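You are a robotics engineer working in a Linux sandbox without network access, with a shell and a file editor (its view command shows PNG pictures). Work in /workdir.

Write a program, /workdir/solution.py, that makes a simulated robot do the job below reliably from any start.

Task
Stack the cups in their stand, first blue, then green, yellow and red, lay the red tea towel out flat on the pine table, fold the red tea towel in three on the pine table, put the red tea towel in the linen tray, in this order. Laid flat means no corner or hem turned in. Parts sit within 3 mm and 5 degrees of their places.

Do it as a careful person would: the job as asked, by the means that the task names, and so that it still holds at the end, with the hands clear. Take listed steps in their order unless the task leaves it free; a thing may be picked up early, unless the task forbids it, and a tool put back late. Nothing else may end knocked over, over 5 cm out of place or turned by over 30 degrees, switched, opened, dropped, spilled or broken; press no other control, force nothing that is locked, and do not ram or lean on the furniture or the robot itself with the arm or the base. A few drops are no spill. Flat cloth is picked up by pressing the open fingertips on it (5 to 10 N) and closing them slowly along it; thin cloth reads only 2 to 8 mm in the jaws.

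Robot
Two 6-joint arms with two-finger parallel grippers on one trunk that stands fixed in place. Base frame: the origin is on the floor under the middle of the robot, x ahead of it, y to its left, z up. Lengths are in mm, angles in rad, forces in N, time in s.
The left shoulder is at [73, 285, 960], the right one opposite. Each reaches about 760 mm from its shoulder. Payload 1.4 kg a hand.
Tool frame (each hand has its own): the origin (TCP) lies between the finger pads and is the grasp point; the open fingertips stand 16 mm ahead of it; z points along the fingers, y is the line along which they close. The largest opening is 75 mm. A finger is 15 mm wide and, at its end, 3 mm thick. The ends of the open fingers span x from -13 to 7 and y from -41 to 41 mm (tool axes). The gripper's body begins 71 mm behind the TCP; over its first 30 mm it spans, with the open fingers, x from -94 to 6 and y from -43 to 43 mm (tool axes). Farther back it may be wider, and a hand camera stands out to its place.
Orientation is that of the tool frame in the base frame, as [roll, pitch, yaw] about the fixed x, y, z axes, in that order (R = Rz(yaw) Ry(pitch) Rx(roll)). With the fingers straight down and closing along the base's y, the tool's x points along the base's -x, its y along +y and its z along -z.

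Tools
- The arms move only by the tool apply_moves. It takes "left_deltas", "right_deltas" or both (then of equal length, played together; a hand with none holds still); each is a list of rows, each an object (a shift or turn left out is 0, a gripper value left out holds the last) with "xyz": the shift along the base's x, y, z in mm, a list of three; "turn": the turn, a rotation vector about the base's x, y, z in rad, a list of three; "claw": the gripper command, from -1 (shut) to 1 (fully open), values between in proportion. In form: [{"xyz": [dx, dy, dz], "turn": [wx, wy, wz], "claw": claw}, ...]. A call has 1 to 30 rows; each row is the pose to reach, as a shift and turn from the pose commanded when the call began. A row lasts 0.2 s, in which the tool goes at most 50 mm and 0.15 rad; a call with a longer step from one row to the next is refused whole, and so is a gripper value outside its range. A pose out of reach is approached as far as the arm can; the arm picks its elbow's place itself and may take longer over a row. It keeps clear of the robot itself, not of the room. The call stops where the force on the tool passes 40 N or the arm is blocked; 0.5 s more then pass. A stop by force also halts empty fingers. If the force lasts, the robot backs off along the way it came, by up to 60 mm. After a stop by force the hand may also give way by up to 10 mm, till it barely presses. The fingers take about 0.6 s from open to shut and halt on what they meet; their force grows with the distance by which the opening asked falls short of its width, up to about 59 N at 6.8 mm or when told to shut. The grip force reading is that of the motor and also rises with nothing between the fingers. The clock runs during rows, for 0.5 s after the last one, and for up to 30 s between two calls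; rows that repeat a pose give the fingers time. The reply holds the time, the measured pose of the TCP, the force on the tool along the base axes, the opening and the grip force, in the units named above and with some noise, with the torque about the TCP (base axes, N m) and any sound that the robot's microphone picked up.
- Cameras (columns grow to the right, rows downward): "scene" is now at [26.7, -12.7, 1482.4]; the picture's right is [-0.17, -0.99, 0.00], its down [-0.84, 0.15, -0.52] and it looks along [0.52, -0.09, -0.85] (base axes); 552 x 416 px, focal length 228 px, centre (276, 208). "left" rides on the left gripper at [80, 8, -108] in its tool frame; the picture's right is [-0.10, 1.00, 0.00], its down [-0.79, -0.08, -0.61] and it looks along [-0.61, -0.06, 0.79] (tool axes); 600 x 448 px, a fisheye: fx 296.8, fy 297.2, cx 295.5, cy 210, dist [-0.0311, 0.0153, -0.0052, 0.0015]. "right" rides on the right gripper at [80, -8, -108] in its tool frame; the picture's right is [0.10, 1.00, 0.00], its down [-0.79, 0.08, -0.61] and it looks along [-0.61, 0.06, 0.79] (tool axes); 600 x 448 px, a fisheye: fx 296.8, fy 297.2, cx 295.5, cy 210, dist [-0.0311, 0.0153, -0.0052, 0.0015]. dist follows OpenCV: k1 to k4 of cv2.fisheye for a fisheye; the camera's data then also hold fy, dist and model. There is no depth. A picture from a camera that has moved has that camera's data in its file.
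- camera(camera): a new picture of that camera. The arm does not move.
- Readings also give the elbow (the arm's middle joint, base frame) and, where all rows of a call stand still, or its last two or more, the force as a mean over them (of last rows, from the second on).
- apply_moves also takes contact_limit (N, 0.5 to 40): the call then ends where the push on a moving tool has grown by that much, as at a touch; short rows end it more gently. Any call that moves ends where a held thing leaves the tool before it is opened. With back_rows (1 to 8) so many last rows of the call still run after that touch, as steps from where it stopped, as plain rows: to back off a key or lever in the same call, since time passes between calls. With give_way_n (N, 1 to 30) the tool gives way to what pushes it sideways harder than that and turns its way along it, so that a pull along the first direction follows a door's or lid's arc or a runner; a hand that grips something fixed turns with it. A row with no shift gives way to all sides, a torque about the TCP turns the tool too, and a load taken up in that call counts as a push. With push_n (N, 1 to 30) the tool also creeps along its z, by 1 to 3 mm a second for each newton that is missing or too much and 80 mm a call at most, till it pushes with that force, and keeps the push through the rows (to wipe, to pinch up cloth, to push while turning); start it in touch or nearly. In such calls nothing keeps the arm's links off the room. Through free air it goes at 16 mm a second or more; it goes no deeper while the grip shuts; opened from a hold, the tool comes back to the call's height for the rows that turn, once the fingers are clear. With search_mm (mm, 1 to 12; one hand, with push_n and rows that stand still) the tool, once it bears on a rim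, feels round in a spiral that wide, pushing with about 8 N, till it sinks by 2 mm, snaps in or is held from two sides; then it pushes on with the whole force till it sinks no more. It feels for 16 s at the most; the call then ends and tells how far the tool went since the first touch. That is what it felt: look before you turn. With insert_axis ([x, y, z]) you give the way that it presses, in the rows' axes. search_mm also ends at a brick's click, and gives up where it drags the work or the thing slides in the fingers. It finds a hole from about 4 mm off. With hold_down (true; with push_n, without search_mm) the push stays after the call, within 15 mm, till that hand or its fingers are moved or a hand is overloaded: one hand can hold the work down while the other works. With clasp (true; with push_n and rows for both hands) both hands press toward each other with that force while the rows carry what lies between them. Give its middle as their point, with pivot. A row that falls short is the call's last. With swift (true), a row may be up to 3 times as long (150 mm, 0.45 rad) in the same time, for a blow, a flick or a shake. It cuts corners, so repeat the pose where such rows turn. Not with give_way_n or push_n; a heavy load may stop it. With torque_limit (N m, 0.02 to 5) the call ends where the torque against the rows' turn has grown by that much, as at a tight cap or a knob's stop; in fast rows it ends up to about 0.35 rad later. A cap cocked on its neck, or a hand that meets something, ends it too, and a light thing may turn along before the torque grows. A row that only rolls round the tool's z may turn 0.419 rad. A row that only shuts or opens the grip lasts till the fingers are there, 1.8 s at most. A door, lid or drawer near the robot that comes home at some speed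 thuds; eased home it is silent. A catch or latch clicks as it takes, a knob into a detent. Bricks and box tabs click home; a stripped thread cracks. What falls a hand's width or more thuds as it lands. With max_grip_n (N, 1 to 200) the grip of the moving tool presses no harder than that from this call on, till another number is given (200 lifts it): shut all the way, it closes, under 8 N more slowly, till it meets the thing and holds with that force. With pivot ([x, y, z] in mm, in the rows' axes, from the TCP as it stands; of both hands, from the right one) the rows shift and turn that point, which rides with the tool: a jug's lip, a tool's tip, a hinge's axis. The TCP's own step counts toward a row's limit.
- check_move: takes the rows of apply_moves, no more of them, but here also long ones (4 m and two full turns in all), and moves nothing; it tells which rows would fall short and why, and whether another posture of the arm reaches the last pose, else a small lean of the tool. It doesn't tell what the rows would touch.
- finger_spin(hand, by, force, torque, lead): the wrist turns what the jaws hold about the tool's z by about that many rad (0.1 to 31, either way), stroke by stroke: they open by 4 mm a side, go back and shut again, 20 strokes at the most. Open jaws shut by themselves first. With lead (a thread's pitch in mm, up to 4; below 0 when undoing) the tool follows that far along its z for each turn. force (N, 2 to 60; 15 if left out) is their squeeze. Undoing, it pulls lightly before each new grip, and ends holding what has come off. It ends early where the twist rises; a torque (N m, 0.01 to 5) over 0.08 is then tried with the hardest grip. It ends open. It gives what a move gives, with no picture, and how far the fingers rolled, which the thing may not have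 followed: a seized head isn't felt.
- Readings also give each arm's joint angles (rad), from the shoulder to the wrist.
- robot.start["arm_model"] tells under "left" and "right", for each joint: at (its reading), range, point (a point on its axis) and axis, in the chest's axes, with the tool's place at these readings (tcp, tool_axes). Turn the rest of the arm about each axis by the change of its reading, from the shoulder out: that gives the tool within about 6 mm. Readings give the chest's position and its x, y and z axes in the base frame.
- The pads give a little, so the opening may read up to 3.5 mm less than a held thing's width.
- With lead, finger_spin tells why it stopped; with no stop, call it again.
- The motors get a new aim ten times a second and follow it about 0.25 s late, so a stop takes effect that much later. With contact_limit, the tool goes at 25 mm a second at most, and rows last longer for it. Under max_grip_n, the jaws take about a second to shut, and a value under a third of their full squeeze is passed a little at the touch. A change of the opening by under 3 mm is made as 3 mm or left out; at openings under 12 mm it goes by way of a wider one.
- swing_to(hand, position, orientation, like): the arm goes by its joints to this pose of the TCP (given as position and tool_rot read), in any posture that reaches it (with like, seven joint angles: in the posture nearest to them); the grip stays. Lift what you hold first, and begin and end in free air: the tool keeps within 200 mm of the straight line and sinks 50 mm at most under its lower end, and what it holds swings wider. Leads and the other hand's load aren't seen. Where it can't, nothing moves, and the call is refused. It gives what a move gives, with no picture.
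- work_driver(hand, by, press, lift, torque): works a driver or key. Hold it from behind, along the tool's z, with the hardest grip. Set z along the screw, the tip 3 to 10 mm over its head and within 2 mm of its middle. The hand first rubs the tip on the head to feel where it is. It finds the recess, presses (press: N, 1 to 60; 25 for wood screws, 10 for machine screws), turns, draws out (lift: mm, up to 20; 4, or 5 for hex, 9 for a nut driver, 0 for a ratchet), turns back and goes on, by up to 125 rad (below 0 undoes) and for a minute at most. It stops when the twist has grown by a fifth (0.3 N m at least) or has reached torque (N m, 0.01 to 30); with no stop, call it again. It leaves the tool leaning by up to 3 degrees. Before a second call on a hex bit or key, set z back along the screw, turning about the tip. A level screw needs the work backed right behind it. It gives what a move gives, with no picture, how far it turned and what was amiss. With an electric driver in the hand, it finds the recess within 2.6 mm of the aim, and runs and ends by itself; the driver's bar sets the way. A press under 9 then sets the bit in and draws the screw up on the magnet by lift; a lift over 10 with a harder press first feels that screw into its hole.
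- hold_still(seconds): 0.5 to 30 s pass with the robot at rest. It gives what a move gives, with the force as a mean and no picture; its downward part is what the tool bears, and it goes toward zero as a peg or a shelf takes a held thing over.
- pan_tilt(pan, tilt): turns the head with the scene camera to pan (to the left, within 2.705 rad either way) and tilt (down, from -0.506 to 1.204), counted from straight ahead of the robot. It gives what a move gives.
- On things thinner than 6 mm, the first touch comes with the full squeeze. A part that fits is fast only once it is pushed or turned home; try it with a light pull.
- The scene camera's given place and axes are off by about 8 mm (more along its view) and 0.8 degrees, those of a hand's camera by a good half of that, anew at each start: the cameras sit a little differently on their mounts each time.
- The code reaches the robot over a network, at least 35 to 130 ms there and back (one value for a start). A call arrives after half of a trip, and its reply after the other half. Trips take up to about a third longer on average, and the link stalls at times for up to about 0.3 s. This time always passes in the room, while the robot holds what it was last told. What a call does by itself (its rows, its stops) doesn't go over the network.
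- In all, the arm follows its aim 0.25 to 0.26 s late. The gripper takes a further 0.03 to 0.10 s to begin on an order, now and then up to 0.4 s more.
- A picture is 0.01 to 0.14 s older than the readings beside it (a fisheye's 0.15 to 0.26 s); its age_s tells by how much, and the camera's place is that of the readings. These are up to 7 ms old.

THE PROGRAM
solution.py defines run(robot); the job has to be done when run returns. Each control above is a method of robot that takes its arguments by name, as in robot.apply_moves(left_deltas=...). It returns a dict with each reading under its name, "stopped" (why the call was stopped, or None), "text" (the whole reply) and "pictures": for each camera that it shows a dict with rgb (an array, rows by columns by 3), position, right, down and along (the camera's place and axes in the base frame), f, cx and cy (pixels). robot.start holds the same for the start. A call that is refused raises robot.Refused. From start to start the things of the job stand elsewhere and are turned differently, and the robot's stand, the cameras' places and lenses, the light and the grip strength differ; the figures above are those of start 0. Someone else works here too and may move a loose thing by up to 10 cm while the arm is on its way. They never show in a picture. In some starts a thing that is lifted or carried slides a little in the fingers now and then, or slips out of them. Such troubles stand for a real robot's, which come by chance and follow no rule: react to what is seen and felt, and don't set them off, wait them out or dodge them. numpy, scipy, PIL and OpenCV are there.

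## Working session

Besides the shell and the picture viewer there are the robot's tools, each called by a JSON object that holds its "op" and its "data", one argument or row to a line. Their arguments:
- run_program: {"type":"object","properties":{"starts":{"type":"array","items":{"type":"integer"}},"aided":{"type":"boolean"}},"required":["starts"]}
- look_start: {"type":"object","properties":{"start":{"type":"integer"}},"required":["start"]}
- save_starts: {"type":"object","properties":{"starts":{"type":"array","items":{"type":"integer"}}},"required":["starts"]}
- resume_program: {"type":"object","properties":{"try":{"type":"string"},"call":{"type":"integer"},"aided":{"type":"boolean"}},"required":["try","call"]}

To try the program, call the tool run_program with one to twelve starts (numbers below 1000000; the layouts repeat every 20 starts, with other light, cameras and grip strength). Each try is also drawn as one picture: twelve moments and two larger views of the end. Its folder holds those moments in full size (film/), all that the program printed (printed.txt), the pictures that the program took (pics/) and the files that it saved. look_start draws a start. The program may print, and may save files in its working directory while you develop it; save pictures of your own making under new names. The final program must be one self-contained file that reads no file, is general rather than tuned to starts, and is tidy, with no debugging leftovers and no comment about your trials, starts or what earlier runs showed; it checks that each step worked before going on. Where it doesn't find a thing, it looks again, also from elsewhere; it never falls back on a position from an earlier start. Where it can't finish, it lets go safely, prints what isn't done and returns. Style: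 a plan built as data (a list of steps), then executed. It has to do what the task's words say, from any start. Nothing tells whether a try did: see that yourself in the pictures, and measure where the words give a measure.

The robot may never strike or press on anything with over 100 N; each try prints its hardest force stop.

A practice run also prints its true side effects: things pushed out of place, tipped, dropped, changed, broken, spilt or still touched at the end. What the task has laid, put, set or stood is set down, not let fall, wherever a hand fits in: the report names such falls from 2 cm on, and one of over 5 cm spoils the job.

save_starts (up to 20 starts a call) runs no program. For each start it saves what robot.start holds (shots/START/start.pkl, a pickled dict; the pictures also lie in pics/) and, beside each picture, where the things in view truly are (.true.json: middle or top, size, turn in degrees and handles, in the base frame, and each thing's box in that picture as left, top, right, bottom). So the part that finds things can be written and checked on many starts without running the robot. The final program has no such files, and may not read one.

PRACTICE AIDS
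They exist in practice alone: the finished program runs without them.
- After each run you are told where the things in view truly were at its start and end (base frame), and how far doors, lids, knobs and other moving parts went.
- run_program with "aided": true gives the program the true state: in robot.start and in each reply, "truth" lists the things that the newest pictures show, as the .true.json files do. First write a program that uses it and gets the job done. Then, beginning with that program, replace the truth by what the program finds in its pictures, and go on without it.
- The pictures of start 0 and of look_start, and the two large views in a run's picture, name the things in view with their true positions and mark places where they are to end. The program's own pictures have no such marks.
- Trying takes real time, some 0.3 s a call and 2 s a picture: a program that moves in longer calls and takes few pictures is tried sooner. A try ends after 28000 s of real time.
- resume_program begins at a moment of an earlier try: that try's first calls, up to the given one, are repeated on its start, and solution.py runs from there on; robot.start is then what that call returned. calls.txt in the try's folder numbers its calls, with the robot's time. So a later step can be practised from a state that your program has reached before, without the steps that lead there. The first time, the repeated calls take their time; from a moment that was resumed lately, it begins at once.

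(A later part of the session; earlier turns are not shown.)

View /workdir/view/m.png

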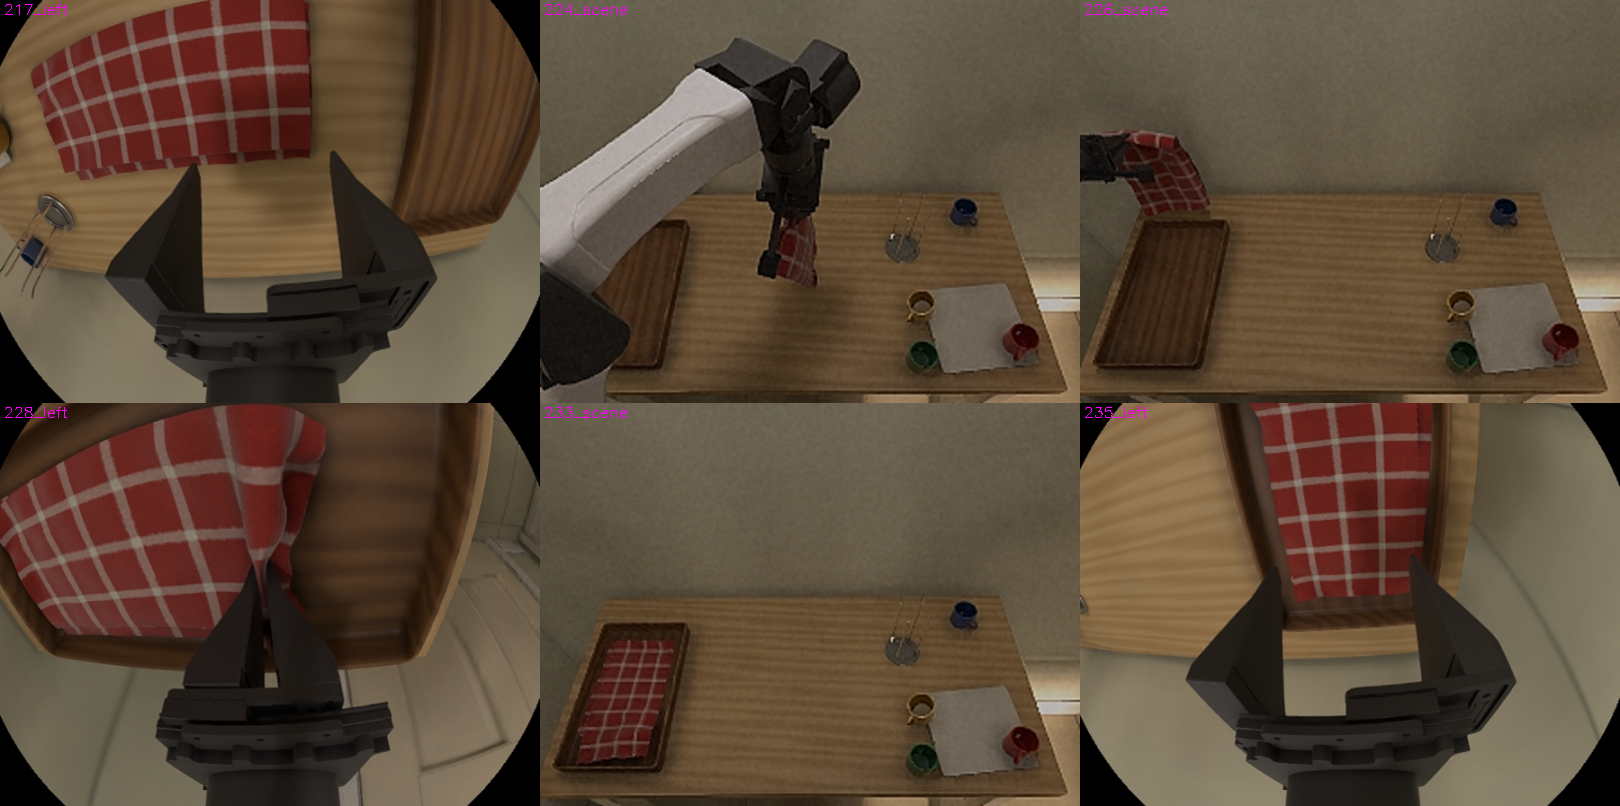

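```bash
cd /workdir; wc -l src/*.py dev/*.py; cat dev/build.sh; cat src/a_geometry.py src/b_view.py
```

```text
   138 src/a_geometry.py
   166 src/b_view.py
   236 src/c_calibration.py
   355 src/d_things.py
    94 src/e_room.py
   173 src/f_motion.py
   106 src/g_worker.py
   290 src/h_cups.py
   231 src/i_pinching.py
    65 src/j_outline.py
   323 src/k_towel.py
    60 dev/ba.py
    42 dev/base0.py
    22 dev/calcheck.py
   104 dev/calib.py
    13 dev/cam0.py
    38 dev/e1.py
     8 dev/e10.py
    24 dev/e11.py
     7 dev/e12.py
     5 dev/e13.py
    16 dev/e2.py
    11 dev/e3.py
    20 dev/e4.py
    16 dev/e5.py
    18 dev/e6.py
    13 dev/e7.py
    14 dev/e8.py
    18 dev/e9.py
    40 dev/fake.py
    26 dev/fake2.py
    18 dev/fitflat.py
    74 dev/harness.py
    20 dev/heapview.py
    32 dev/jointfit.py
     6 dev/jointfit_g.py
    40 dev/kin.py
    38 dev/load.py
    13 dev/mont.py
    17 dev/outl.py
    38 dev/overlay.py
    13 dev/pics.py
    14 dev/plan.py
    30 dev/plancheck.py
    24 dev/pnp.py
    22 dev/reach.py
    16 dev/spots.py
    17 dev/stiff.py
    16 dev/sumt.py
    26 dev/thingcheck.py
    13 dev/traycheck.py
    99 dev/tw.py
  3278 total
#!/bin/bash
# build.sh experiment.py... : sources + harness + experiment
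cd /workdir; cat src/[a-y]*.py dev/harness.py "$@" > solution.py; python3 -m py_compile solution.py && wc -l solution.py
"""Stack four cups in their stand, then spread, fold and put away a tea towel.

Lengths are in mm and angles in rad. "World" poses are the robot's readings corrected by a
calibration that the program makes against the table at the start of the job.
"""
from dataclasses import dataclass, field
from functools import lru_cache
from itertools import combinations, product
from typing import NamedTuple

import cv2
import numpy as np
from scipy import ndimage
from scipy.optimize import least_squares
from scipy.spatial.distance import cdist
from scipy.spatial.transform import Rotation

HANDS = ("left", "right")
UP = np.array([0.0, 0.0, 1.0])
deg = np.radians


class Failure(Exception):
    """A step could not be done."""


# ---------------------------------------------------------------- geometry

def rot(vector):
    return cv2.Rodrigues(np.asarray(vector, float))[0]


def rot_z(angle):
    return rot([0.0, 0.0, angle])


def turn_of(matrix):
    return Rotation.from_matrix(matrix).as_rotvec()


def wrap(angle):
    return (angle + np.pi) % (2 * np.pi) - np.pi


def unit(vector):
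    vector = np.asarray(vector, float)
    return vector / (np.linalg.norm(vector, axis=-1, keepdims=True) + 1e-12)


def length(vector):
    return np.linalg.norm(vector, axis=-1)


def heading(angle):
    return np.array([np.cos(angle), np.sin(angle), 0.0])


def bearing(vector):
    return float(np.arctan2(vector[1], vector[0]))


def at_height(point, z):
    return np.array([point[0], point[1], z], float)


def tool(yaw, lean=0.0):
    """Tool axes with the fingers down, swung by lean towards the heading yaw (camera behind)."""
    return rot_z(yaw) @ rot([0.0, -lean, 0.0]) @ np.diag([-1.0, 1.0, -1.0])


def between(a, b, share):
    """The pose that lies the given share of the way from pose a to pose b."""
    return a[0] + share * (b[0] - a[0]), rot(share * turn_of(b[1] @ a[1].T)) @ a[1]


# ---------------------------------------------------------------- arm kinematics

SHOULDER = {"left": np.array([60.0, 300.0, 960.0]), "right": np.array([60.0, -300.0, 960.0])}
SHOULDER_OUT, UPPER_ARM, FOREARM, FOREARM_BEND = 20.0, 264.0, 252.2, 0.2402
WRIST, HAND_ALONG, HAND_ACROSS = 73.9, 166.4, 44.0
JOINT_LOW = np.array([-2.58, -1.536, 0.42, -1.536, -1.536, -2.059])
JOINT_HIGH = np.array([2.58, 2.059, 3.054, 1.536, 1.536, 2.059])
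JOINT_FRICTION = np.array([0.0067, 0.012, 0.012, 0.010, 0.007, 0.006])
SHOULDER_PLAY = 0.0027


def chain(hand, q):
    """Points on the six joint axes, those axes, and the tool's position and axes."""
    out, side = heading(q[0]), heading(q[0] + np.pi / 2)

    def link(angle):
        return np.sin(angle) * out + np.cos(angle) * UP

    pitch = q[1] + q[2] + q[3]
    shoulder = SHOULDER[hand] + SHOULDER_OUT * out
    elbow = shoulder + UPPER_ARM * link(q[1])
    wrist = elbow + FOREARM * link(q[1] + q[2] - FOREARM_BEND)
    centre = wrist + WRIST * link(pitch)
    level = link(pitch + np.pi / 2)
    z = np.cos(q[4]) * link(pitch) + np.sin(q[4]) * side
    across = np.cos(q[4]) * side - np.sin(q[4]) * link(pitch)
    x = np.cos(q[5]) * level + np.sin(q[5]) * across
    y = np.cos(q[5]) * across - np.sin(q[5]) * level
    points = np.array([SHOULDER[hand], shoulder, elbow, wrist, centre, centre])
    axes = np.array([UP, side, side, side, -level, z])
    return points, axes, centre + HAND_ALONG * z + HAND_ACROSS * x, np.array([x, y, z]).T


def forward(hand, q):
    return chain(hand, q)[2:]


def jacobian(hand, q):
    points, axes, position, _ = chain(hand, q)
    return np.vstack([np.cross(axes, position - points).T, axes.T])


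def inverse(hand, position, axes):
    """Joint angles for a tool pose; past the arm's reach the elbow angle runs out of range."""
    centre = position - HAND_ALONG * axes[:, 2] - HAND_ACROSS * axes[:, 0] - SHOULDER[hand]
    yaw = bearing(centre)
    x, _, z = (rot_z(-yaw) @ axes).T
    pitch = np.arctan2(z[0], z[2]) % (2 * np.pi)
    out = np.hypot(centre[0], centre[1]) - SHOULDER_OUT - WRIST * np.sin(pitch)
    up = centre[2] - WRIST * np.cos(pitch)
    cosine = (out ** 2 + up ** 2 - UPPER_ARM ** 2 - FOREARM ** 2) / (2 * UPPER_ARM * FOREARM)
    bend = np.arccos(np.clip(cosine, -1, 1))
    lift = np.arctan2(out, up) - np.arctan2(FOREARM * np.sin(bend), UPPER_ARM + FOREARM * np.cos(bend))
    level = np.array([np.cos(pitch), 0.0, -np.sin(pitch)])
    swing = np.arcsin(np.clip(z[1], -1, 1))
    across = np.array([-z[1] * np.sin(pitch), np.cos(swing), -z[1] * np.cos(pitch)])
    elbow = bend + FOREARM_BEND
    return np.array([yaw, lift, elbow - max(cosine - 1, 0), pitch - lift - elbow, swing,
                     np.arctan2(x @ across, x @ level)])


def joint_margin(q):
    return float(min((q - JOINT_LOW).min(), (JOINT_HIGH - q).min()))


# ---------------------------------------------------------------- pictures

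WOOD_CHROMA = np.array([0.215, 0.375])
FINGER_TIP = np.array([5.0, 39.3, 16.0])


def sample(image, pixels, outside=0.0):
    """Bilinear samples of an image at pixel positions of any shape."""
    flat = np.nan_to_num(np.asarray(pixels, np.float32), nan=-9.0).reshape(-1, 2)
    padded = np.resize(flat, (-(-len(flat) // 1024), 1024, 2))
    values = cv2.remap(image, np.clip(padded, -9, 3000), None, cv2.INTER_LINEAR,
                       borderValue=(outside,) * 4)
    return values.reshape(-1, *image.shape[2:])[:len(flat)].reshape(pixels.shape[:-1] + image.shape[2:])


def blur(image, sigma):
    return cv2.GaussianBlur(image, (0, 0), sigma)


def ramp(values, low, high):
    return np.clip((values - low) / (high - low), 0, 1).astype(np.float32)


class View:
    """One picture, with the pose of its camera in the world."""

    def __init__(self, name, picture, arm=None):
        self.name, self.picture = name, picture
        if arm:
            self.q, self.opening, self.tool, self.read_tool = arm.q, arm.opening, arm.pose, arm.reading
        self.fisheye = picture.get("model") == "fisheye"
        self.focal = np.array([picture["f"], picture.get("fy", picture["f"])], float)
        self.centre = np.array([picture["cx"], picture["cy"]], float)
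        u, _, vt = np.linalg.svd(np.array([picture[k] for k in ("right", "down", "along")], float).T)
        self.given = np.array(picture["position"], float), u @ vt
        self.position, self.axes = self.given
        self.rgb = np.asarray(picture["rgb"])
        logs = np.log(blur(self.rgb.astype(np.float32), 0.6) + 8)
        self.light = logs.mean(2)
        self.raw_chroma = np.dstack([logs[..., 0] - logs[..., 1], logs[..., 1] - logs[..., 2]])
        self.chroma, self.scores = self.raw_chroma, {}
        self.clear = self.lens()

    def lens(self):
        """1 where the lens shows anything."""
        rim = 1.045 * self.focal[0] if self.fisheye else np.inf
        return (length(self.pixel_grid() - self.centre) < rim).astype(np.float32)

    def pixel_grid(self):
        return np.dstack(np.meshgrid(*map(np.arange, self.light.shape[::-1]))).astype(np.float32)

    def bent(self, angle):
        square, k = angle * angle, self.picture["dist"]
        return angle * (1 + square * (k[0] + square * (k[1] + square * (k[2] + square * k[3]))))

    def project(self, points):
        local = (np.asarray(points, float) - self.position) @ self.axes
        if not self.fisheye:
            return self.centre + self.focal * local[..., :2] / np.maximum(local[..., 2:], 1.0)
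        radius = length(local[..., :2])[..., None] + 1e-9
        return self.centre + self.focal * self.bent(np.arctan2(radius, local[..., 2:])) * local[..., :2] / radius

    def own_rays(self, pixels):
        """Unit rays through pixels, in the camera's axes."""
        flat = (np.asarray(pixels, float) - self.centre) / self.focal
        depth = np.ones(flat.shape[:-1] + (1,))
        if self.fisheye:
            radius = length(flat)[..., None] + 1e-9
            angle = radius.copy()
            for _ in range(4):
                angle += radius - self.bent(angle)
            flat, depth = flat / radius * np.sin(angle), np.cos(angle)
        return unit(np.concatenate([flat, depth], -1))

    def rays(self, pixels):
        return self.own_rays(pixels) @ self.axes.T

    def on_plane(self, pixels, z):
        rays = self.rays(pixels)
        return self.position + rays * (z - self.position[2]) / np.minimum(rays[..., 2:], -1e-3)

    def look(self, image, points, outside=0.0):
        return sample(image, self.project(points), outside)

    def sees(self, points):
        return self.look(self.clear, points) > 0.99

    def features(self):
        return np.dstack([0.7 * self.light, 1.5 * self.chroma])

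    def normals(self, points, outward):
        """Pixels of outline points and the outline's unit normals there, pointing outward.

        outward holds two world vectors for each point: the tangent, and a way out of the shape."""
        pixels = self.project(points)
        tangent = unit(self.project(points + outward[:, 0]) - pixels)
        normal = np.c_[-tangent[:, 1], tangent[:, 0]]
        away = ((self.project(points + outward[:, 1]) - pixels) * normal).sum(1)
        return pixels, normal * np.where(away < 0, -1, 1)[:, None]

    def cover(self, points, grow=0):
        """Mask of the convex hull of world points."""
        mask = np.zeros(self.light.shape, np.uint8)
        pixels = np.clip(self.project(points.reshape(-1, 3)), -2000, 2000)
        cv2.fillConvexPoly(mask, cv2.convexHull(np.round(pixels * 8).astype(np.int32)), 1, shift=3)
        return cv2.dilate(mask, np.ones((2 * grow + 1,) * 2, np.uint8)) > 0

    def mask_gripper(self, position, axes):
        """Marks the pixels that this camera's own hand covers."""
        self.clear = self.lens()
        for part in gripper_parts(self.opening)[:5]:
            self.clear[self.cover(position + lattice(part, 15.0) @ axes.T, 3)] = 0


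def box(xs, ys, zs):
    return np.array([[x, y, z] for x in xs for y in ys for z in zs], float)


def lattice(corners, step):
    """Points at most a step apart on all lines between the corners of a convex part."""
    lines = [np.linspace(a, b, int(length(a - b) / step) + 2) for a, b in combinations(corners, 2)]
    return np.vstack(lines)


def gripper_parts(opening):
    """Corners of the hand's convex parts in tool axes: fingers, palm, wrist, camera and its stalk."""
    tip = np.array([[7, 0, 16], [7, 3, 16], [-3, 0, 16], [-3, 3, 16], [8, 0, -8], [7, 9, -8], [-26, 0, -8], [-26, 6, -8]])
    root = np.array([[8, 0, -8], [7, 9, -8], [-26, 0, -8], [-26, 6, -8], [9, 0, -66], [9, 27, -58], [8, 20, -36],
                     [-92, 0, -54], [-92, 24, -54]])
    fingers = [(part + [0, opening / 2, 0]) * [1, side, 1] for part in (tip, root) for side in (1, -1)]
    return fingers + [box((6, -94), (-45, 45), (-66, -88)), box((-14, -128), (-45, 45), (-140, -215)),
                      box((-14, -93), (-32, 32), (-85, -140)),
                      np.array([[x, y, z] for x, z in ((91, -107), (102, -123), (84, -140), (68, -119)) for y in (-22, 22)]),
                      box((-14, 75), (-12, 12), (-121, -129))]


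def strongest_step(profiles, offsets, sharpness=0.3):
    """Where each sampled profile of edge strength peaks, and how strongly."""
    index = (profiles * np.exp(-sharpness * (offsets / offsets[-1]) ** 2)).argmax(1)
    inside = (index > 0) & (index < len(offsets) - 1)
    return offsets[index], profiles[np.arange(len(index)), index] * inside


def finger_tip_pixels(views):
    """Pixels of the open fingertips, from pictures with differing backgrounds; None if unclear."""
    view = views[0]
    light = np.max([np.log(blur(v.rgb.astype(np.float32), 0.7).max(2) + 8) for v in views], 0)
    position, axes = view.tool
    shifts = np.dstack(np.meshgrid(*[np.arange(-14, 14.1, 0.5)] * 2)).reshape(-1, 1, 2)
    found = []
    for side in (1, -1):
        outline = np.array([[-9, -1.2, 0], [0, -1.2, 0], [0, 1.2, 0], [-2, 7.5, -17]]) * [1, side, 1]
        tip = FINGER_TIP * [1, side, 1]
        corners = view.project(position + (tip + outline) @ axes.T)
        points, normals = [], []
        for a, b, count in zip(corners, corners[1:], (10, 8, 10)):
            points += [a + (b - a) * t for t in np.linspace(0.15, 0.85, count)]
            normals += [unit([b[1] - a[1], a[0] - b[0]]) * side] * count
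        points, normals = np.array(points) + shifts, 1.5 * np.array(normals)
        score = np.clip(sample(light, points + normals) - sample(light, points - normals), -0.2, 1.5).mean(1)
        if score.max() < 0.15:
            return None
        found.append(view.project(position + axes @ tip) + shifts[score.argmax(), 0])
    return np.array(found)
```

```bash
cd /workdir; cat src/k_towel.py
```

```text
# ---------------------------------------------------------------- spreading, folding and putting away the towel

TOWEL_LENGTH, TOWEL_WIDTH = 2 * TOWEL_HALF
PACKET_HALF = TOWEL_HALF / [3, 1]
HANG_Z, NEAREST_X, CROWN_YAW = TOUCH_Z + 490, 240.0, deg(20)
PINCH_OPENING, PINCH_FORCE, SMOOTH_FORCE = 46.0, 9.0, 4.0
CREASE_INSET = 30.0
V = dict(crown=400.0, rest=24.0, packet=74.0, off=14.0, smooth=4.0, wide=62.0)


@dataclass
class Corner:
    """A corner of the towel's outline, the way out of it, and where and how to pinch beside it."""
    tip: np.ndarray
    outward: np.ndarray
    inset: np.ndarray
    yaw: float
    feed: np.ndarray = None


class Launderer:
    """Works on the towel in the lane between the tray and the stand, its length pointing ahead."""

    def __init__(self, worker):
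        self.worker, self.rig, self.hands = worker, worker.rig, Pincher(worker)
        self.near = self.middle = None
        self.doubted = False

    @property
    def room(self):
        return self.worker.room

    def find_lane(self):
        """The table's near edge, and the middle of a lane that keeps off the tray and the stand."""
        room = self.room
        self.hands.mind_room()
        self.near = room.table.centre[0] - TABLE_HALF[0] + 4
        heights, middles = room.heights({"towel"}, 0.0), np.arange(-200.0, 250.0, 4.0)
        things = (heights > TABLE_Z + 3) & (room.table.outside(room.grid) < -5) & (room.grid[..., 0] > MOUNT_FRONT)
        gaps = np.abs(room.grid[things][:, 1] - middles[:, None]) - TOWEL_HALF[1]
        tall = gaps[:, heights[things] > TRAY_TOP].min(1, initial=np.inf)
        cost = 4 * np.maximum(26 - gaps.min(1), 0) + 3 * np.maximum(45 - tall, 0) + np.maximum(105 - tall, 0)
        self.middle = middles[(cost + 0.1 * np.abs(middles)).argmin()]

    def place(self, ahead, left, height):
        """A point given from the middle of the lane's near end."""
        return np.array([self.near + ahead, self.middle + left, TOUCH_Z + height])

    def in_lane(self, span, *path):
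        """Stages for both hands in the lane, from pairs of x and height."""
        return [abreast(self.place(x - self.near, 0, height), span) for x, height in path]

    def outline(self, view, area):
        outline = Outline(view, area, [cup.world(CUP_HULL) for colour, cup in self.room.cups.items() if colour == "red"])
        return None if outline.border is None else outline

    def survey(self, whole=True):
        """The towel as the scene camera sees it; with whole, the things round it are found anew too."""
        table, view = self.room.table, self.rig.look("scene")
        if whole:
            self.worker.check_stock(view)
            self.find_lane()
        outline = self.outline(view, Slab(table.centre, table.yaw, table.half + 30, CLOTH_Z))
        if outline is None:
            raise Failure("the towel is not to be seen")
        self.room.heap[:] = 0
        self.room.heap[self.room.cells(outline.points)] = 70 if outline.size < 0.35 else 35
        trace("SURVEY", outline.size, 2 * outline.rectangle().half, outline.shortfall(TOWEL_HALF), outline.shortfall(PACKET_HALF), "lane", self.middle, truth_text())
        return outline

    def sharpen(self, hand, corner, doubt):
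        """Measures a corner anew with a hand's camera; False if it is not within the doubt of its place."""
        outline = self.outline(self.rig.look(hand), Slab(corner.tip[:2], 0.0, np.full(2, doubt + 50), CLOTH_Z))
        tip = outline and outline.extreme(corner.outward, corner.tip, doubt + 25)
        trace("sharpen", hand, corner.tip, None if tip is None else tip - corner.tip)
        if tip is None or length(tip - corner.tip) > doubt:
            return False
        corner.tip = tip
        return True

    def spots_for(self, corners, deeper=0.0):
        """Where to pinch beside the corners: a little farther in, if a hand has no room there."""
        def spot(corner, depth):
            return self.hands.on_floor(Spot(corner.tip + corner.inset - depth * corner.outward, corner.yaw))

        spots = {hand: spot(corner, deeper) for hand, corner in corners.items()}
        for hand, corner in corners.items():
            for depth in deeper + np.array([0, 8, 16, 28, 42]):
                spots[hand] = spot(corner, depth)
                if self.hands.can_pinch(hand, spots):
                    break
            else:
                raise Slip("the %s hand has no room to pinch" % hand)
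        return spots

    def take(self, corners, opening=PINCH_OPENING, force=PINCH_FORCE):
        """Pinches the towel beside the corners, one for each hand; a miss is tried again farther in.
        Where a hand's camera does not bear a corner out, the scene camera is asked once more."""
        missing = corners
        for attempt in range(4):
            self.hands.hover(self.spots_for(missing))
            agreed = [self.sharpen(hand, corner, 25.0) for hand, corner in missing.items()]
            if not attempt:
                self.doubted = not (all(agreed) or self.doubted)
                if self.doubted:
                    raise Slip("the towel is not where it was")
            feeds = {hand: corner.feed for hand, corner in missing.items() if corner.feed is not None}
            self.hands.pinch(self.spots_for(missing, 4.0 * attempt), opening + 6 * attempt, force + attempt, feeds)
            missing = {hand: corner for hand, corner in corners.items() if hand not in self.hands.holders}
            if not missing:
                return
            self.hands.let_go(missing)
        raise Slip("the fingers do not catch the towel")

    def end_corners(self, outline, facing, inset=10.0):
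        """The corners of the side that faces a heading, for both hands; None if it is no short hem."""
        first = outline.extreme(heading(facing - deg(45)))
        tips = sorted((first, outline.extreme(heading(facing + deg(45)), first, TOWEL_WIDTH + 40)), key=lambda tip: -tip[1])
        across = unit(tips[0] - tips[1])
        yaw = wrap(bearing(across) - np.pi / 2)
        body = -heading(yaw) * np.sign(np.cos(yaw - facing))
        trace("end", np.degrees(facing), *tips, length(tips[0] - tips[1]), np.degrees([outline.angle(tip) for tip in tips]))
        if length(tips[0] - tips[1]) < 190 or max(map(outline.angle, tips)) > deg(140):
            return None
        return {hand: Corner(tip, unit(SIDE[hand] * across - body), inset * body - 24 * SIDE[hand] * across, yaw,
                             -SIDE[hand] * across) for hand, tip in zip(HANDS, tips)}

    def put_down(self):
        """Lays whatever the hands still hold in the lane, and takes them away."""
        hands = self.hands
        holders = hands.holding(hands.holders)
        idle = [hand for hand in hands.spots if hand not in holders]
        if idle:
            hands.let_go(idle)
            hands.park(idle)
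        if holders:
            if max(hands.spots[hand].point[2] for hand in holders) > TOUCH_Z + 60:
                for point in (330, 0, 300), (130, 0, 35):
                    stage = abreast(self.place(*point), 200.0 * (len(holders) - 1))
                    hands.glide({hand: stage[hand] for hand in holders}, free=False)
            hands.let_go(holders)
        hands.park()

    def take_anywhere(self, hand, outline):
        hands = self.hands
        spots = (hands.on_floor(Spot(point, -SIDE[hand] * deg(30))) for point in outline.inmost())
        spot = next((spot for spot in spots if hands.can_pinch(hand, {hand: spot})), None)
        for opening in (50.0, 65.0, 75.0) if spot else ():
            hands.hover({hand: spot})
            hands.pinch({hand: spot}, opening, 3.0 if outline.size < 0.3 else PINCH_FORCE)
            if hands.holders:
                return
            hands.let_go([hand])
        raise Slip("the fingers do not catch the towel")

    def trail(self, holder, hang, last):
        """Drags the hanging towel over the table so that its lowest corner is left lying free."""
        side = SIDE[holder]
        start, end = self.place(75, -20 - side * 85, hang), self.place(380, 25 + side * 95, last)
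        self.hands.carry({holder: Spot(self.place(170, 0, hang + 40))}, {holder: Spot(start + 30 * UP)}, step=26.0)
        self.hands.carry({holder: Spot(start)}, {holder: Spot(end)})
        return unit(level(start - end))

    def take_tail(self, hand, way):
        outline = self.survey(whole=False)
        tip = outline.extreme(way)
        outward = unit(tip - outline.around(tip, 70.0).mean(0))
        self.doubted = True
        self.take({hand: Corner(tip, outward, -20 * outward, bearing(-outward))})

    def lay_crown(self, outline):
        """Finds two opposite corners, each as the lowest when the towel hangs, and lays the towel
        down from them. It then lies doubled along its diagonal with a short hem free on the right."""
        hands = self.hands
        self.take_anywhere("left", outline)
        way = self.trail("left", 370, 70)
        hands.let_go(["left"])
        hands.park(["left"])
        holder = "right"
        self.take_tail(holder, way)
        for _ in range(3):
            self.take_tail(OTHER[holder], self.trail(holder, 480, 190))
            hands.carry(abreast(self.place(220, 60, V["crown"]), 380, 0.0, deg(20)))
            span = hands.stretch(505)
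            trace("DIAGONAL", span, truth_text())
            self.rig.look("scene")
            if span > 400:
                break
            side = SIDE[holder]
            hands.carry({holder: Spot(self.place(160, side * 150, 340)), OTHER[holder]: Spot(self.place(160, -side * 50, 500))})
            hands.let_go([holder])
            hands.park([holder])
            holder = OTHER[holder]
        else:
            raise Slip("no two opposite corners were found")
        end = self.place(min(205, 425 - self.near), -125, 14) + span / 2 * heading(CROWN_YAW + np.pi / 2)
        stages = [abreast(end + ahead * heading(CROWN_YAW) + height * UP, span, CROWN_YAW, deg(20))
                  for ahead, height in ((285, 300), (260, 235), (0, 0))]
        stages[-1]["left"].point[2] = TRAY_TOP + 25
        hands.carry(*stages)
        hands.let_go(HANDS)

    def hang(self, x):
        """Lifts the towel clear of the table by the held hem, and draws that taut; returns its span."""
        span = self.hands.span()
        middle = (self.hands.spots["left"].point + self.hands.spots["right"].point) / 2
        self.hands.carry(*self.in_lane(span - 12, ((middle[0] + self.near + 250) / 2, 250), (x, HANG_Z - TOUCH_Z)), step=26.0)
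        return self.hands.stretch(320) + 2

    def lay_toward(self, corners):
        """Hangs the towel by the corners and drags it toward the robot, so that its far end lies smooth."""
        self.take(corners)
        span, last = self.hang(590.0), max(NEAREST_X, self.near + 20)
        self.hands.carry(*self.in_lane(span, (650, 470), (last, 190), (last + 50, 14)))
        self.hands.let_go(HANDS)

    def lay_away(self, corners):
        """Hangs the towel by its far corners and lays it out, drawing it up over the table's edge."""
        wanted, reach = self.near + TOWEL_LENGTH + 12, self.farthest(TOWEL_WIDTH - 2 * PINCH_OPENING)
        inset = np.clip(wanted - reach, 10, 45)
        for corner in corners.values():
            corner.inset = corner.inset - (inset - 10) * heading(corner.yaw)
        self.take(corners)
        span, far = self.hang(self.near + 90), min(wanted - inset, reach)
        trace("away", wanted, reach, inset, span)
        self.hands.carry(*self.in_lane(span, (self.near - 25, 470), (self.near - 15, 400), (self.near + 200, 200),
                                       (far - 70, 35), (far, 6)), step=18.0)
        self.hands.smooth_out({hand: heading(SIDE[hand] * np.pi / 2) for hand in HANDS}, V["wide"], V["smooth"])

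    def farthest(self, span):
        """How far ahead both hands can bring their fingertips down with their elbows still bent."""
        for x in np.arange(770.0, 600.0, -5.0):
            spots = self.in_lane(span, (x, 0))[0]
            postures = [self.hands.posture(hand, spots) for hand in HANDS]
            if all(q is not None and q[2] > 0.72 for q in postures):
                return x
        return 600.0

    def lies_flat(self, outline):
        return outline.size > 0.92 and outline.shortfall(TOWEL_HALF) < 20

    def spread(self):
        """Lays the towel by one end and then by the other, for the free end straightens as it hangs."""
        facing, lays = None, 0
        for _ in range(V.get("rounds", 24)):
            outline = self.survey()
            if self.lies_flat(outline):
                return outline
            corners = facing is not None and lays < 6 and outline.size > 0.3 and self.end_corners(outline, facing)
            try:
                if corners:
                    lays += 1
                    trace("DO", "away" if facing == 0 else "toward")
                    self.lay_away(corners) if facing == 0 else self.lay_toward(corners)
                    facing = np.pi if facing == 0 else 0
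                else:
                    facing, lays = CROWN_YAW - deg(56), 0
                    self.lay_crown(outline)
                self.hands.park()
            except Slip as slip:
                trace("SLIP", slip)
                self.put_down()
        raise Failure("the towel does not lie flat")

    def fold(self, outline):
        """Pinches a crease across the towel a third of the way along, draws the towel back within
        easy reach, and lays the crease on the far hem, which leaves three layers."""
        hands, towel = self.hands, outline.rectangle()
        ahead, left = heading(towel.yaw), heading(towel.yaw + np.pi / 2)

        def corner(hand, x, end, along):
            side = SIDE[hand]
            return Corner(towel.world([x, side * towel.half[1]]), unit(end * ahead + side * left),
                          along * ahead - CREASE_INSET * side * left, towel.yaw + np.pi / 2)

        self.take({hand: corner(hand, -towel.half[0], -1, towel.half[0] * 2 / 3) for hand in HANDS})
        span = hands.span()
        far = max(self.near + 190, 470.0) - towel.centre[0]

        def stage(back, height):
            return abreast(towel.world([far - back, 0], TOUCH_Z + height), span, towel.yaw, turn=np.pi / 2)

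        hands.carry({hand: spot.by(-30 * ahead).at(150) for hand, spot in hands.spots.items()}, stage(V.get("back", 190), 160), step=16.0)
        self.rig.look("scene")
        ends = {hand: corner(hand, far, 1, 0.0) for hand in HANDS}
        for hand in HANDS:
            self.sharpen(hand, ends[hand], 45.0)
        trace("far", truth_text())
        hem = ends["left"].tip - ends["right"].tip
        middle, yaw = (ends["left"].tip + ends["right"].tip) / 2, bearing(hem) - np.pi / 2
        hands.carry(*[abreast(at_height(middle - back * heading(yaw), TOUCH_Z + height), span, yaw, turn=np.pi / 2)
                      for back, height in ((150, 100), (80, 50), (V["rest"] + 10, 18), (V["rest"], 8))], step=14.0)
        trace("laid", *[err(self.rig, hand) for hand in HANDS])
        self.rig.look("left")
        hands.let_go(HANDS, 26.0)
        hands.park()

    def put_away(self, outline):
        """Pinches a rib across the folded towel's left end, and lays the towel lengthwise into the tray."""
        hands, packet = self.hands, outline.rectangle()
        ahead, left, opening = heading(packet.yaw), heading(packet.yaw + np.pi / 2), V["packet"]
        inset = opening / 2 + 6
        self.take({"left": Corner(packet.world(packet.half), unit(ahead + left), (V['off'] - packet.half[0]) * ahead - inset * left, packet.yaw)},
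                  opening, PINCH_FORCE + 3)
        hang = 2 * packet.half[1] - inset - opening / 2
        hands.carry({"left": Spot(packet.world([0, 30], TOUCH_Z + 160), packet.yaw)},
                    {"left": Spot(packet.world([0, -20], TOUCH_Z + hang + 60), packet.yaw)}, step=18.0)
        self.worker.check_stock(self.rig.look("scene"))
        tray = self.room.tray
        last = packet.half[1] - hang

        def over(x, height):
            point = tray.world([x, V['off']], TOUCH_Z + height)
            return {"left": Spot(point, tray.yaw + np.pi / 2, np.clip((point[0] + 0.7 * height - 480) / 260, 0, 1.3))}

        hands.carry(over(0, hang + 60), over(last + hang + 40, hang + 55))
        self.rig.look("scene")
        hands.carry(over(last + hang + 20, hang + 10), over(last + 45, 55), over(last, 14), step=16.0)
        self.rig.look("left")
        hands.smooth_out({"left": -heading(tray.yaw)}, opening, V["smooth"])
        hands.park()
```

```bash
cd /workdir; cat src/i_pinching.py src/j_outline.py
```

```text
# ---------------------------------------------------------------- handling cloth

OTHER = {"left": "right", "right": "left"}
SIDE = {"left": 1, "right": -1}
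FINGER_END = np.array([2.0, 0.0, 16.0])
TOUCH_Z = TABLE_Z + 6
JOINT_STIFFNESS = 1000 * np.array([80.0, 80.0, 80.0, 10.0, 10.0, 10.0])
HELD_OPENING, EASY_ELBOW = 0.8, 1.1
POSTURES = sorted((0.8 * toe ** 2 + lean ** 2, toe, lean)
                  for toe, lean in product(deg(np.arange(-96, 97, 6)), deg(np.arange(-24, 118, 3))))
PINCH_POSTURES = [(cost, toe, lean) for cost, toe, lean in POSTURES if abs(toe) < deg(55) and lean < deg(64)]


class Slip(Failure):
    """The cloth was not caught, or did not stay in the fingers."""


class Spot(NamedTuple):
    """A place for the fingertips. They close across the heading yaw; tilt swings them ahead of the robot."""
    point: np.ndarray
    yaw: float = 0.0
    tilt: float = 0.0

    def at(self, height):
        return self._replace(point=at_height(self.point, TOUCH_Z + height))

    def by(self, shift):
        return self._replace(point=self.point + shift)


def level(vector):
    return np.asarray(vector, float) * [1, 1, 0]


def abreast(middle, span, yaw=0.0, toe=0.0, turn=0.0):
    """Spots for both hands side by side, facing yaw; each hand toes in, and both turn, by the angles given."""
    across = heading(yaw + np.pi / 2)
    return {hand: Spot(middle + SIDE[hand] * span / 2 * across, yaw + turn - SIDE[hand] * toe) for hand in HANDS}


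def elbow_room(hand, spots):
    """The way to the other hand, and how far this one may reach out along it."""
    if OTHER[hand] not in spots:
        return UP, np.inf
    gap = level(spots[OTHER[hand]].point - spots[hand].point)
    own, other = (hand_points(50.0) @ tool(spots[name].yaw).T @ unit(gap) for name in (hand, OTHER[hand]))
    return unit(gap), (length(gap) + own.max() + other.min()) / 2 - 9


class Pincher:
    """Takes hold of cloth and moves it."""

    def __init__(self, worker):
        self.worker, self.rig, self.arms = worker, worker.rig, worker.arms
        self.spots, self.holders = {}, set()
        self.heights = None

    def mind_room(self):
        self.heights = self.worker.room.heights({"towel"}, 8.0)
        self.heights[self.heights <= BOARD_TOP] = TABLE_Z - 8

    def posture(self, hand, spots, postures=POSTURES, margin=0.07):
        """Joint angles that put the fingertips on the hand's spot: as upright and as true to its heading
        as the room, the other hand and an easy bend of the elbow allow. None if there are none."""
        point, yaw, tilt = spots[hand]
        way, room = elbow_room(hand, spots)
        points, least, best = hand_points(50.0), np.inf, None
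        for cost, toe, lean in postures:
            if cost > least:
                break
            axes = rot([0, -tilt, 0]) @ tool(yaw + toe, lean)
            pose = point - axes @ FINGER_END + 5 * abs(np.sin(lean)) * UP, axes
            q = self.arms[hand].solve(pose)
            cost += 4 * max(EASY_ELBOW - q[2], 0) ** 2
            if (cost < least and joint_margin(q) > margin and ((carried(pose, points) - point) @ way).max() < room
                    and self.worker.fits(hand, pose, self.heights, points, 2.0, margin)):
                least, best = cost, q
        return best

    def can_pinch(self, hand, spots):
        return self.posture(hand, {**self.spots, **spots}, PINCH_POSTURES) is not None

    def on_floor(self, spot):
        return spot.at(self.worker.room.floor(spot.point) - TABLE_Z)

    def fingertips(self, hand):
        return carried(self.arms[hand].pose, FINGER_END)

    def joints(self, hand):
        """Joint angles for the hand's spot, or for one a little above it."""
        for rise in (0, 10, 20, 45):
            q = self.posture(hand, {**self.spots, hand: self.spots[hand].by(rise * UP)})
            if q is not None:
                return q
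        raise Slip("the %s hand cannot reach %s" % (hand, np.round(self.spots[hand].point)))

    def glide(self, *stages, step=22.0, opening=None, free=True):
        """Takes the fingertips along straight lines through the stages, each a spot for every hand."""
        tracks, before = {hand: [self.arms[hand].goal] for hand in stages[0]}, dict(self.spots)
        try:
            for stage in stages:
                parts = int(max(length(spot.point - self.spots[hand].point) for hand, spot in stage.items()) / 45) + 1
                first = dict(self.spots)
                for share in np.linspace(0, 1, parts + 1)[1:]:
                    self.spots.update({hand: Spot(*(a + share * (b - a) for a, b in zip(first[hand], spot)))
                                       for hand, spot in stage.items()})
                    goals = {hand: self.joints(hand) for hand in stage}
                    rows = max(max(length(forward(hand, q)[0] - forward(hand, tracks[hand][-1])[0]) / step,
                                   np.abs(q - tracks[hand][-1]).max() / (0.006 * step)) for hand, q in goals.items())
                    for hand, q in goals.items():
                        tracks[hand] += list(np.linspace(tracks[hand][-1], q, max(round(rows), 1) + 1)[1:])
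        except Slip:
            self.spots = before
            raise
        claws = None if opening is None else {hand: [claw_for(opening)] for hand in tracks}
        done = self.rig.follow({hand: track[1:] for hand, track in tracks.items()}, claws, free)
        if not done:
            self.spots.update({hand: self.spots[hand]._replace(point=self.fingertips(hand)) for hand in tracks})
        return done

    def carry(self, *stages, step=20.0):
        """A glide during which the cloth has to stay in the fingers."""
        for _ in range(3):
            done = self.glide(*stages, step=step, free=False)
            if self.holding(self.holders) != self.holders:
                break
            if done:
                return
            hand = min(stages[0])
            stages = stages[np.argmin([length(stage[hand].point - self.spots[hand].point) for stage in stages]):]
        raise Slip("the towel slipped")

    def moved(self, hands, shift):
        return {hand: self.spots[hand].by(shift) for hand in hands}

    def hover(self, spots):
        """Brings the open hands to where their fingers point at the spots from a little way off."""
        self.spots.update({hand: spot.by(10 * UP) for hand, spot in spots.items()})
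        poses = {hand: self.arms[hand].pose_at(self.joints(hand)) for hand in spots}
        poses = {hand: shifted(pose, 10 * UP - 85 * pose[1][:, 2]) for hand, pose in poses.items()}
        self.spots.update({hand: spots[hand]._replace(point=carried(pose, FINGER_END)) for hand, pose in poses.items()})
        self.rig.follow({hand: self.worker.route(hand, pose) for hand, pose in poses.items()}, {hand: [1.0] for hand in spots})

    def bear(self, hand, force, shifts):
        """Joint aims that take the goal through the shifts and press the fingertips down without
        letting them slide."""
        arm = self.arms[hand]
        track = [arm.solve(shifted(arm.pose_at(arm.goal), shift)) for shift in shifts]
        arm.goal = track[-1]
        give = jacobian(hand, arm.goal)[:3].T @ -UP / JOINT_STIFFNESS
        return [aim + part * give for aim, part in zip(arm.aims(track)[0], np.broadcast_to(force, len(track)))]

    def press(self, hands, force):
        """Presses the fingertips down on their spots, going deeper till the table is felt."""
        for hand in hands:
            self.arms[hand].goal = self.joints(hand)
        done = self.rig.send({hand: self.bear(hand, force * np.linspace(0, 1, 4), np.zeros((4, 3))) for hand in hands})
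        for _ in range(3):
            hands = [hand for hand in hands if self.arms[hand].force[2] < 0.55 * force]
            if not done or not hands:
                break
            done = self.rig.send({hand: self.bear(hand, force, [-3.5 * UP]) for hand in hands})
        return done

    def stroke(self, shifts, force, *openings):
        """Moves the pressing fingertips along the cloth, a row for each opening."""
        shares = np.linspace(0, 1, len(openings) + 1)[1:, None]
        self.spots.update({hand: self.spots[hand].by(shift) for hand, shift in shifts.items()})
        return self.rig.send({hand: self.bear(hand, force, shares * shift) for hand, shift in shifts.items()},
                             {hand: [claw_for(opening) for opening in openings] for hand in shifts})

    def work_fingers(self, hands, *openings):
        return self.rig.call([{hand: (self.arms[hand].aim, claw_for(opening)) for hand in hands} for opening in openings], {})

    def pinch(self, spots, opening, force, feeds=None):
        """Presses the fingertips on the cloth, shuts them and lifts them a little. While it shuts,
        a hand moves along its feed, so that one finger leaves the cloth under it where it is."""
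        self.glide({hand: spot.by(55 * UP) for hand, spot in spots.items()}, opening=opening)
        pressed = self.glide({hand: spot.by(8 * UP) for hand, spot in spots.items()}, step=13.0, free=False)
        self.spots.update(spots)
        pressed = self.press(spots, force if pressed else force / 2)
        trace("pressed", *[err(self.rig, hand) for hand in spots])
        if not (pressed and feeds and self.stroke({hand: feeds[hand] * opening / 2 for hand in spots}, force, 0.0, 0.0)):
            self.work_fingers(spots, 0.0)
        trace("pinched", *[err(self.rig, hand) for hand in spots])
        for _ in range(2):
            if self.glide({hand: self.spots[hand].at(30) for hand in spots}, step=12.0, free=False):
                break
        self.holders |= self.holding(spots)
        for hand in spots: trace("PINCH", hand, opening, force, bool(feeds), "roll %.0f lean %.0f elbow %.2f" % (np.degrees(self.arms[hand].q[5]), np.degrees(np.arccos(-self.arms[hand].pose[1][2, 2])), self.arms[hand].q[2]), self.arms[hand].opening)

    def holding(self, hands):
        return {hand for hand in hands if self.arms[hand].opening > HELD_OPENING}

    def rise(self, hands):
        self.holders -= set(hands)
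        self.glide(self.moved(hands, 25 * UP), self.moved(hands, 90 * UP), step=18.0, free=False)

    def let_go(self, hands, opening=40.0):
        self.work_fingers(hands, opening / 2, opening)
        self.rise(hands)

    def smooth_out(self, ways, opening, force):
        """Lets go with the fingertips on the table, so that the outer finger draws the pleat out."""
        self.spots.update({hand: self.on_floor(self.spots[hand]) for hand in ways})
        self.press(ways, force)
        trace("smooth", *[err(self.rig, hand) for hand in ways])
        openings = np.linspace(0, opening, 5)
        if not self.stroke({hand: way * opening / 2 for hand, way in ways.items()}, force, *openings[1:]):
            self.work_fingers(ways, opening)
        trace("smoothed", *[err(self.rig, hand) for hand in ways])
        self.rise(ways)

    def park(self, hands=HANDS):
        self.spots = {hand: spot for hand, spot in self.spots.items() if hand not in hands}
        self.rig.follow({hand: self.worker.route(hand, sided(hand, *PARK)) for hand in hands}, {hand: [1.0] for hand in hands})

    def span(self):
        return length(self.spots["left"].point - self.spots["right"].point)

    def stretch(self, most):
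        """Parts the hands till the cloth between them pulls; returns how far apart they then are."""
        while True:
            across = unit(self.spots["left"].point - self.spots["right"].point)
            apart = length(self.fingertips("left") - self.fingertips("right"))
            trace("stretch", self.span(), apart, self.arms["left"].opening, self.arms["right"].opening)
            if self.span() - apart > 14 or self.span() > most:
                return apart
            self.carry({hand: self.spots[hand].by(13 * SIDE[hand] * across) for hand in HANDS}, step=14.0)


# ---------------------------------------------------------------- the towel as it lies

TOWEL_HALF = np.array([225.0, 150.0])
CLOTH_Z, PLAN_STEP, BORDER_STEP = TABLE_Z + 2, 2.0, 3.0


def disc(radius):
    size = 2 * int(round(radius / PLAN_STEP)) + 1
    return cv2.getStructuringElement(cv2.MORPH_ELLIPSE, (size, size))


class Outline:
    """The towel from above, as one picture shows it. size is the share of its full area that it covers."""

    def __init__(self, view, area, hidden=()):
        self.grid = area.grid(PLAN_STEP)
        seen = view.look(clear_of(view, hidden), self.grid) > 0.99
        red = blur(view.look(redness(view).astype(np.float32), self.grid), 0.7) * seen
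        red = red > np.clip(0.27 * np.percentile(red, 99), 0.09, 0.22)
        solid = cv2.morphologyEx(red.astype(np.uint8), cv2.MORPH_OPEN, disc(2))
        self.mask = largest(cv2.morphologyEx(solid, cv2.MORPH_CLOSE, disc(12)))
        self.size = self.mask.sum() * PLAN_STEP ** 2 / (4 * TOWEL_HALF.prod())
        self.points = self.grid[self.mask]
        self.border = self.trace_border() if self.size > 0.004 else None

    def trace_border(self):
        cells = max(cv2.findContours(self.mask.astype(np.uint8), cv2.RETR_EXTERNAL, cv2.CHAIN_APPROX_NONE)[0], key=len)[:, 0]
        points = ndimage.gaussian_filter1d(self.grid[cells[:, 1], cells[:, 0]], 1.0, 0, mode="wrap")
        way = np.r_[0, np.cumsum(length(np.diff(points, axis=0)))]
        return np.array([np.interp(np.arange(0, way[-1], BORDER_STEP), way, values) for values in points.T]).T

    def extreme(self, way, near=None, reach=50.0):
        """The point of the border that lies farthest along a way, of those near a point; or None."""
        border = self.border if near is None else self.border[length(level(self.border - near)) < reach]
        if not len(border):
            return None
        depth = border @ way
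        return border[depth > depth.max() - 1.5].mean(0)

    def around(self, point, radius=60.0):
        return self.points[length(level(self.points - point)) < radius]

    def angle(self, tip, radius=60.0):
        """The angle that the cloth fills round a point of the border."""
        return 2 * len(self.around(tip, radius)) * (PLAN_STEP / radius) ** 2

    def inmost(self):
        """Points of the towel, those deepest within its outline first."""
        depth = ndimage.distance_transform_edt(self.mask)[::6, ::6]
        return self.grid[::6, ::6][depth > 0][np.argsort(-depth[depth > 0])]

    def rectangle(self):
        """The smallest rectangle round the towel, its x along the side that points ahead."""
        centre, sides, angle = cv2.minAreaRect(self.border[:, :2].astype(np.float32))
        quarters = int(round(angle / 90))
        return Slab(np.array(centre), deg(angle - 90 * quarters), np.roll(sides, quarters) / 2 + PLAN_STEP / 2, CLOTH_Z)

    def shortfall(self, half):
        """How far the border is from a rectangle of the given size, where it is so most."""
        fitted = self.rectangle()
        rim = Slab(fitted.centre, fitted.yaw, half, CLOTH_Z)
        gaps = cdist(rim.world(rim.rim(4.0, 0.0)[0]), self.border)
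        return float(max(gaps.min(1).max(), gaps.min(0).max()))
```

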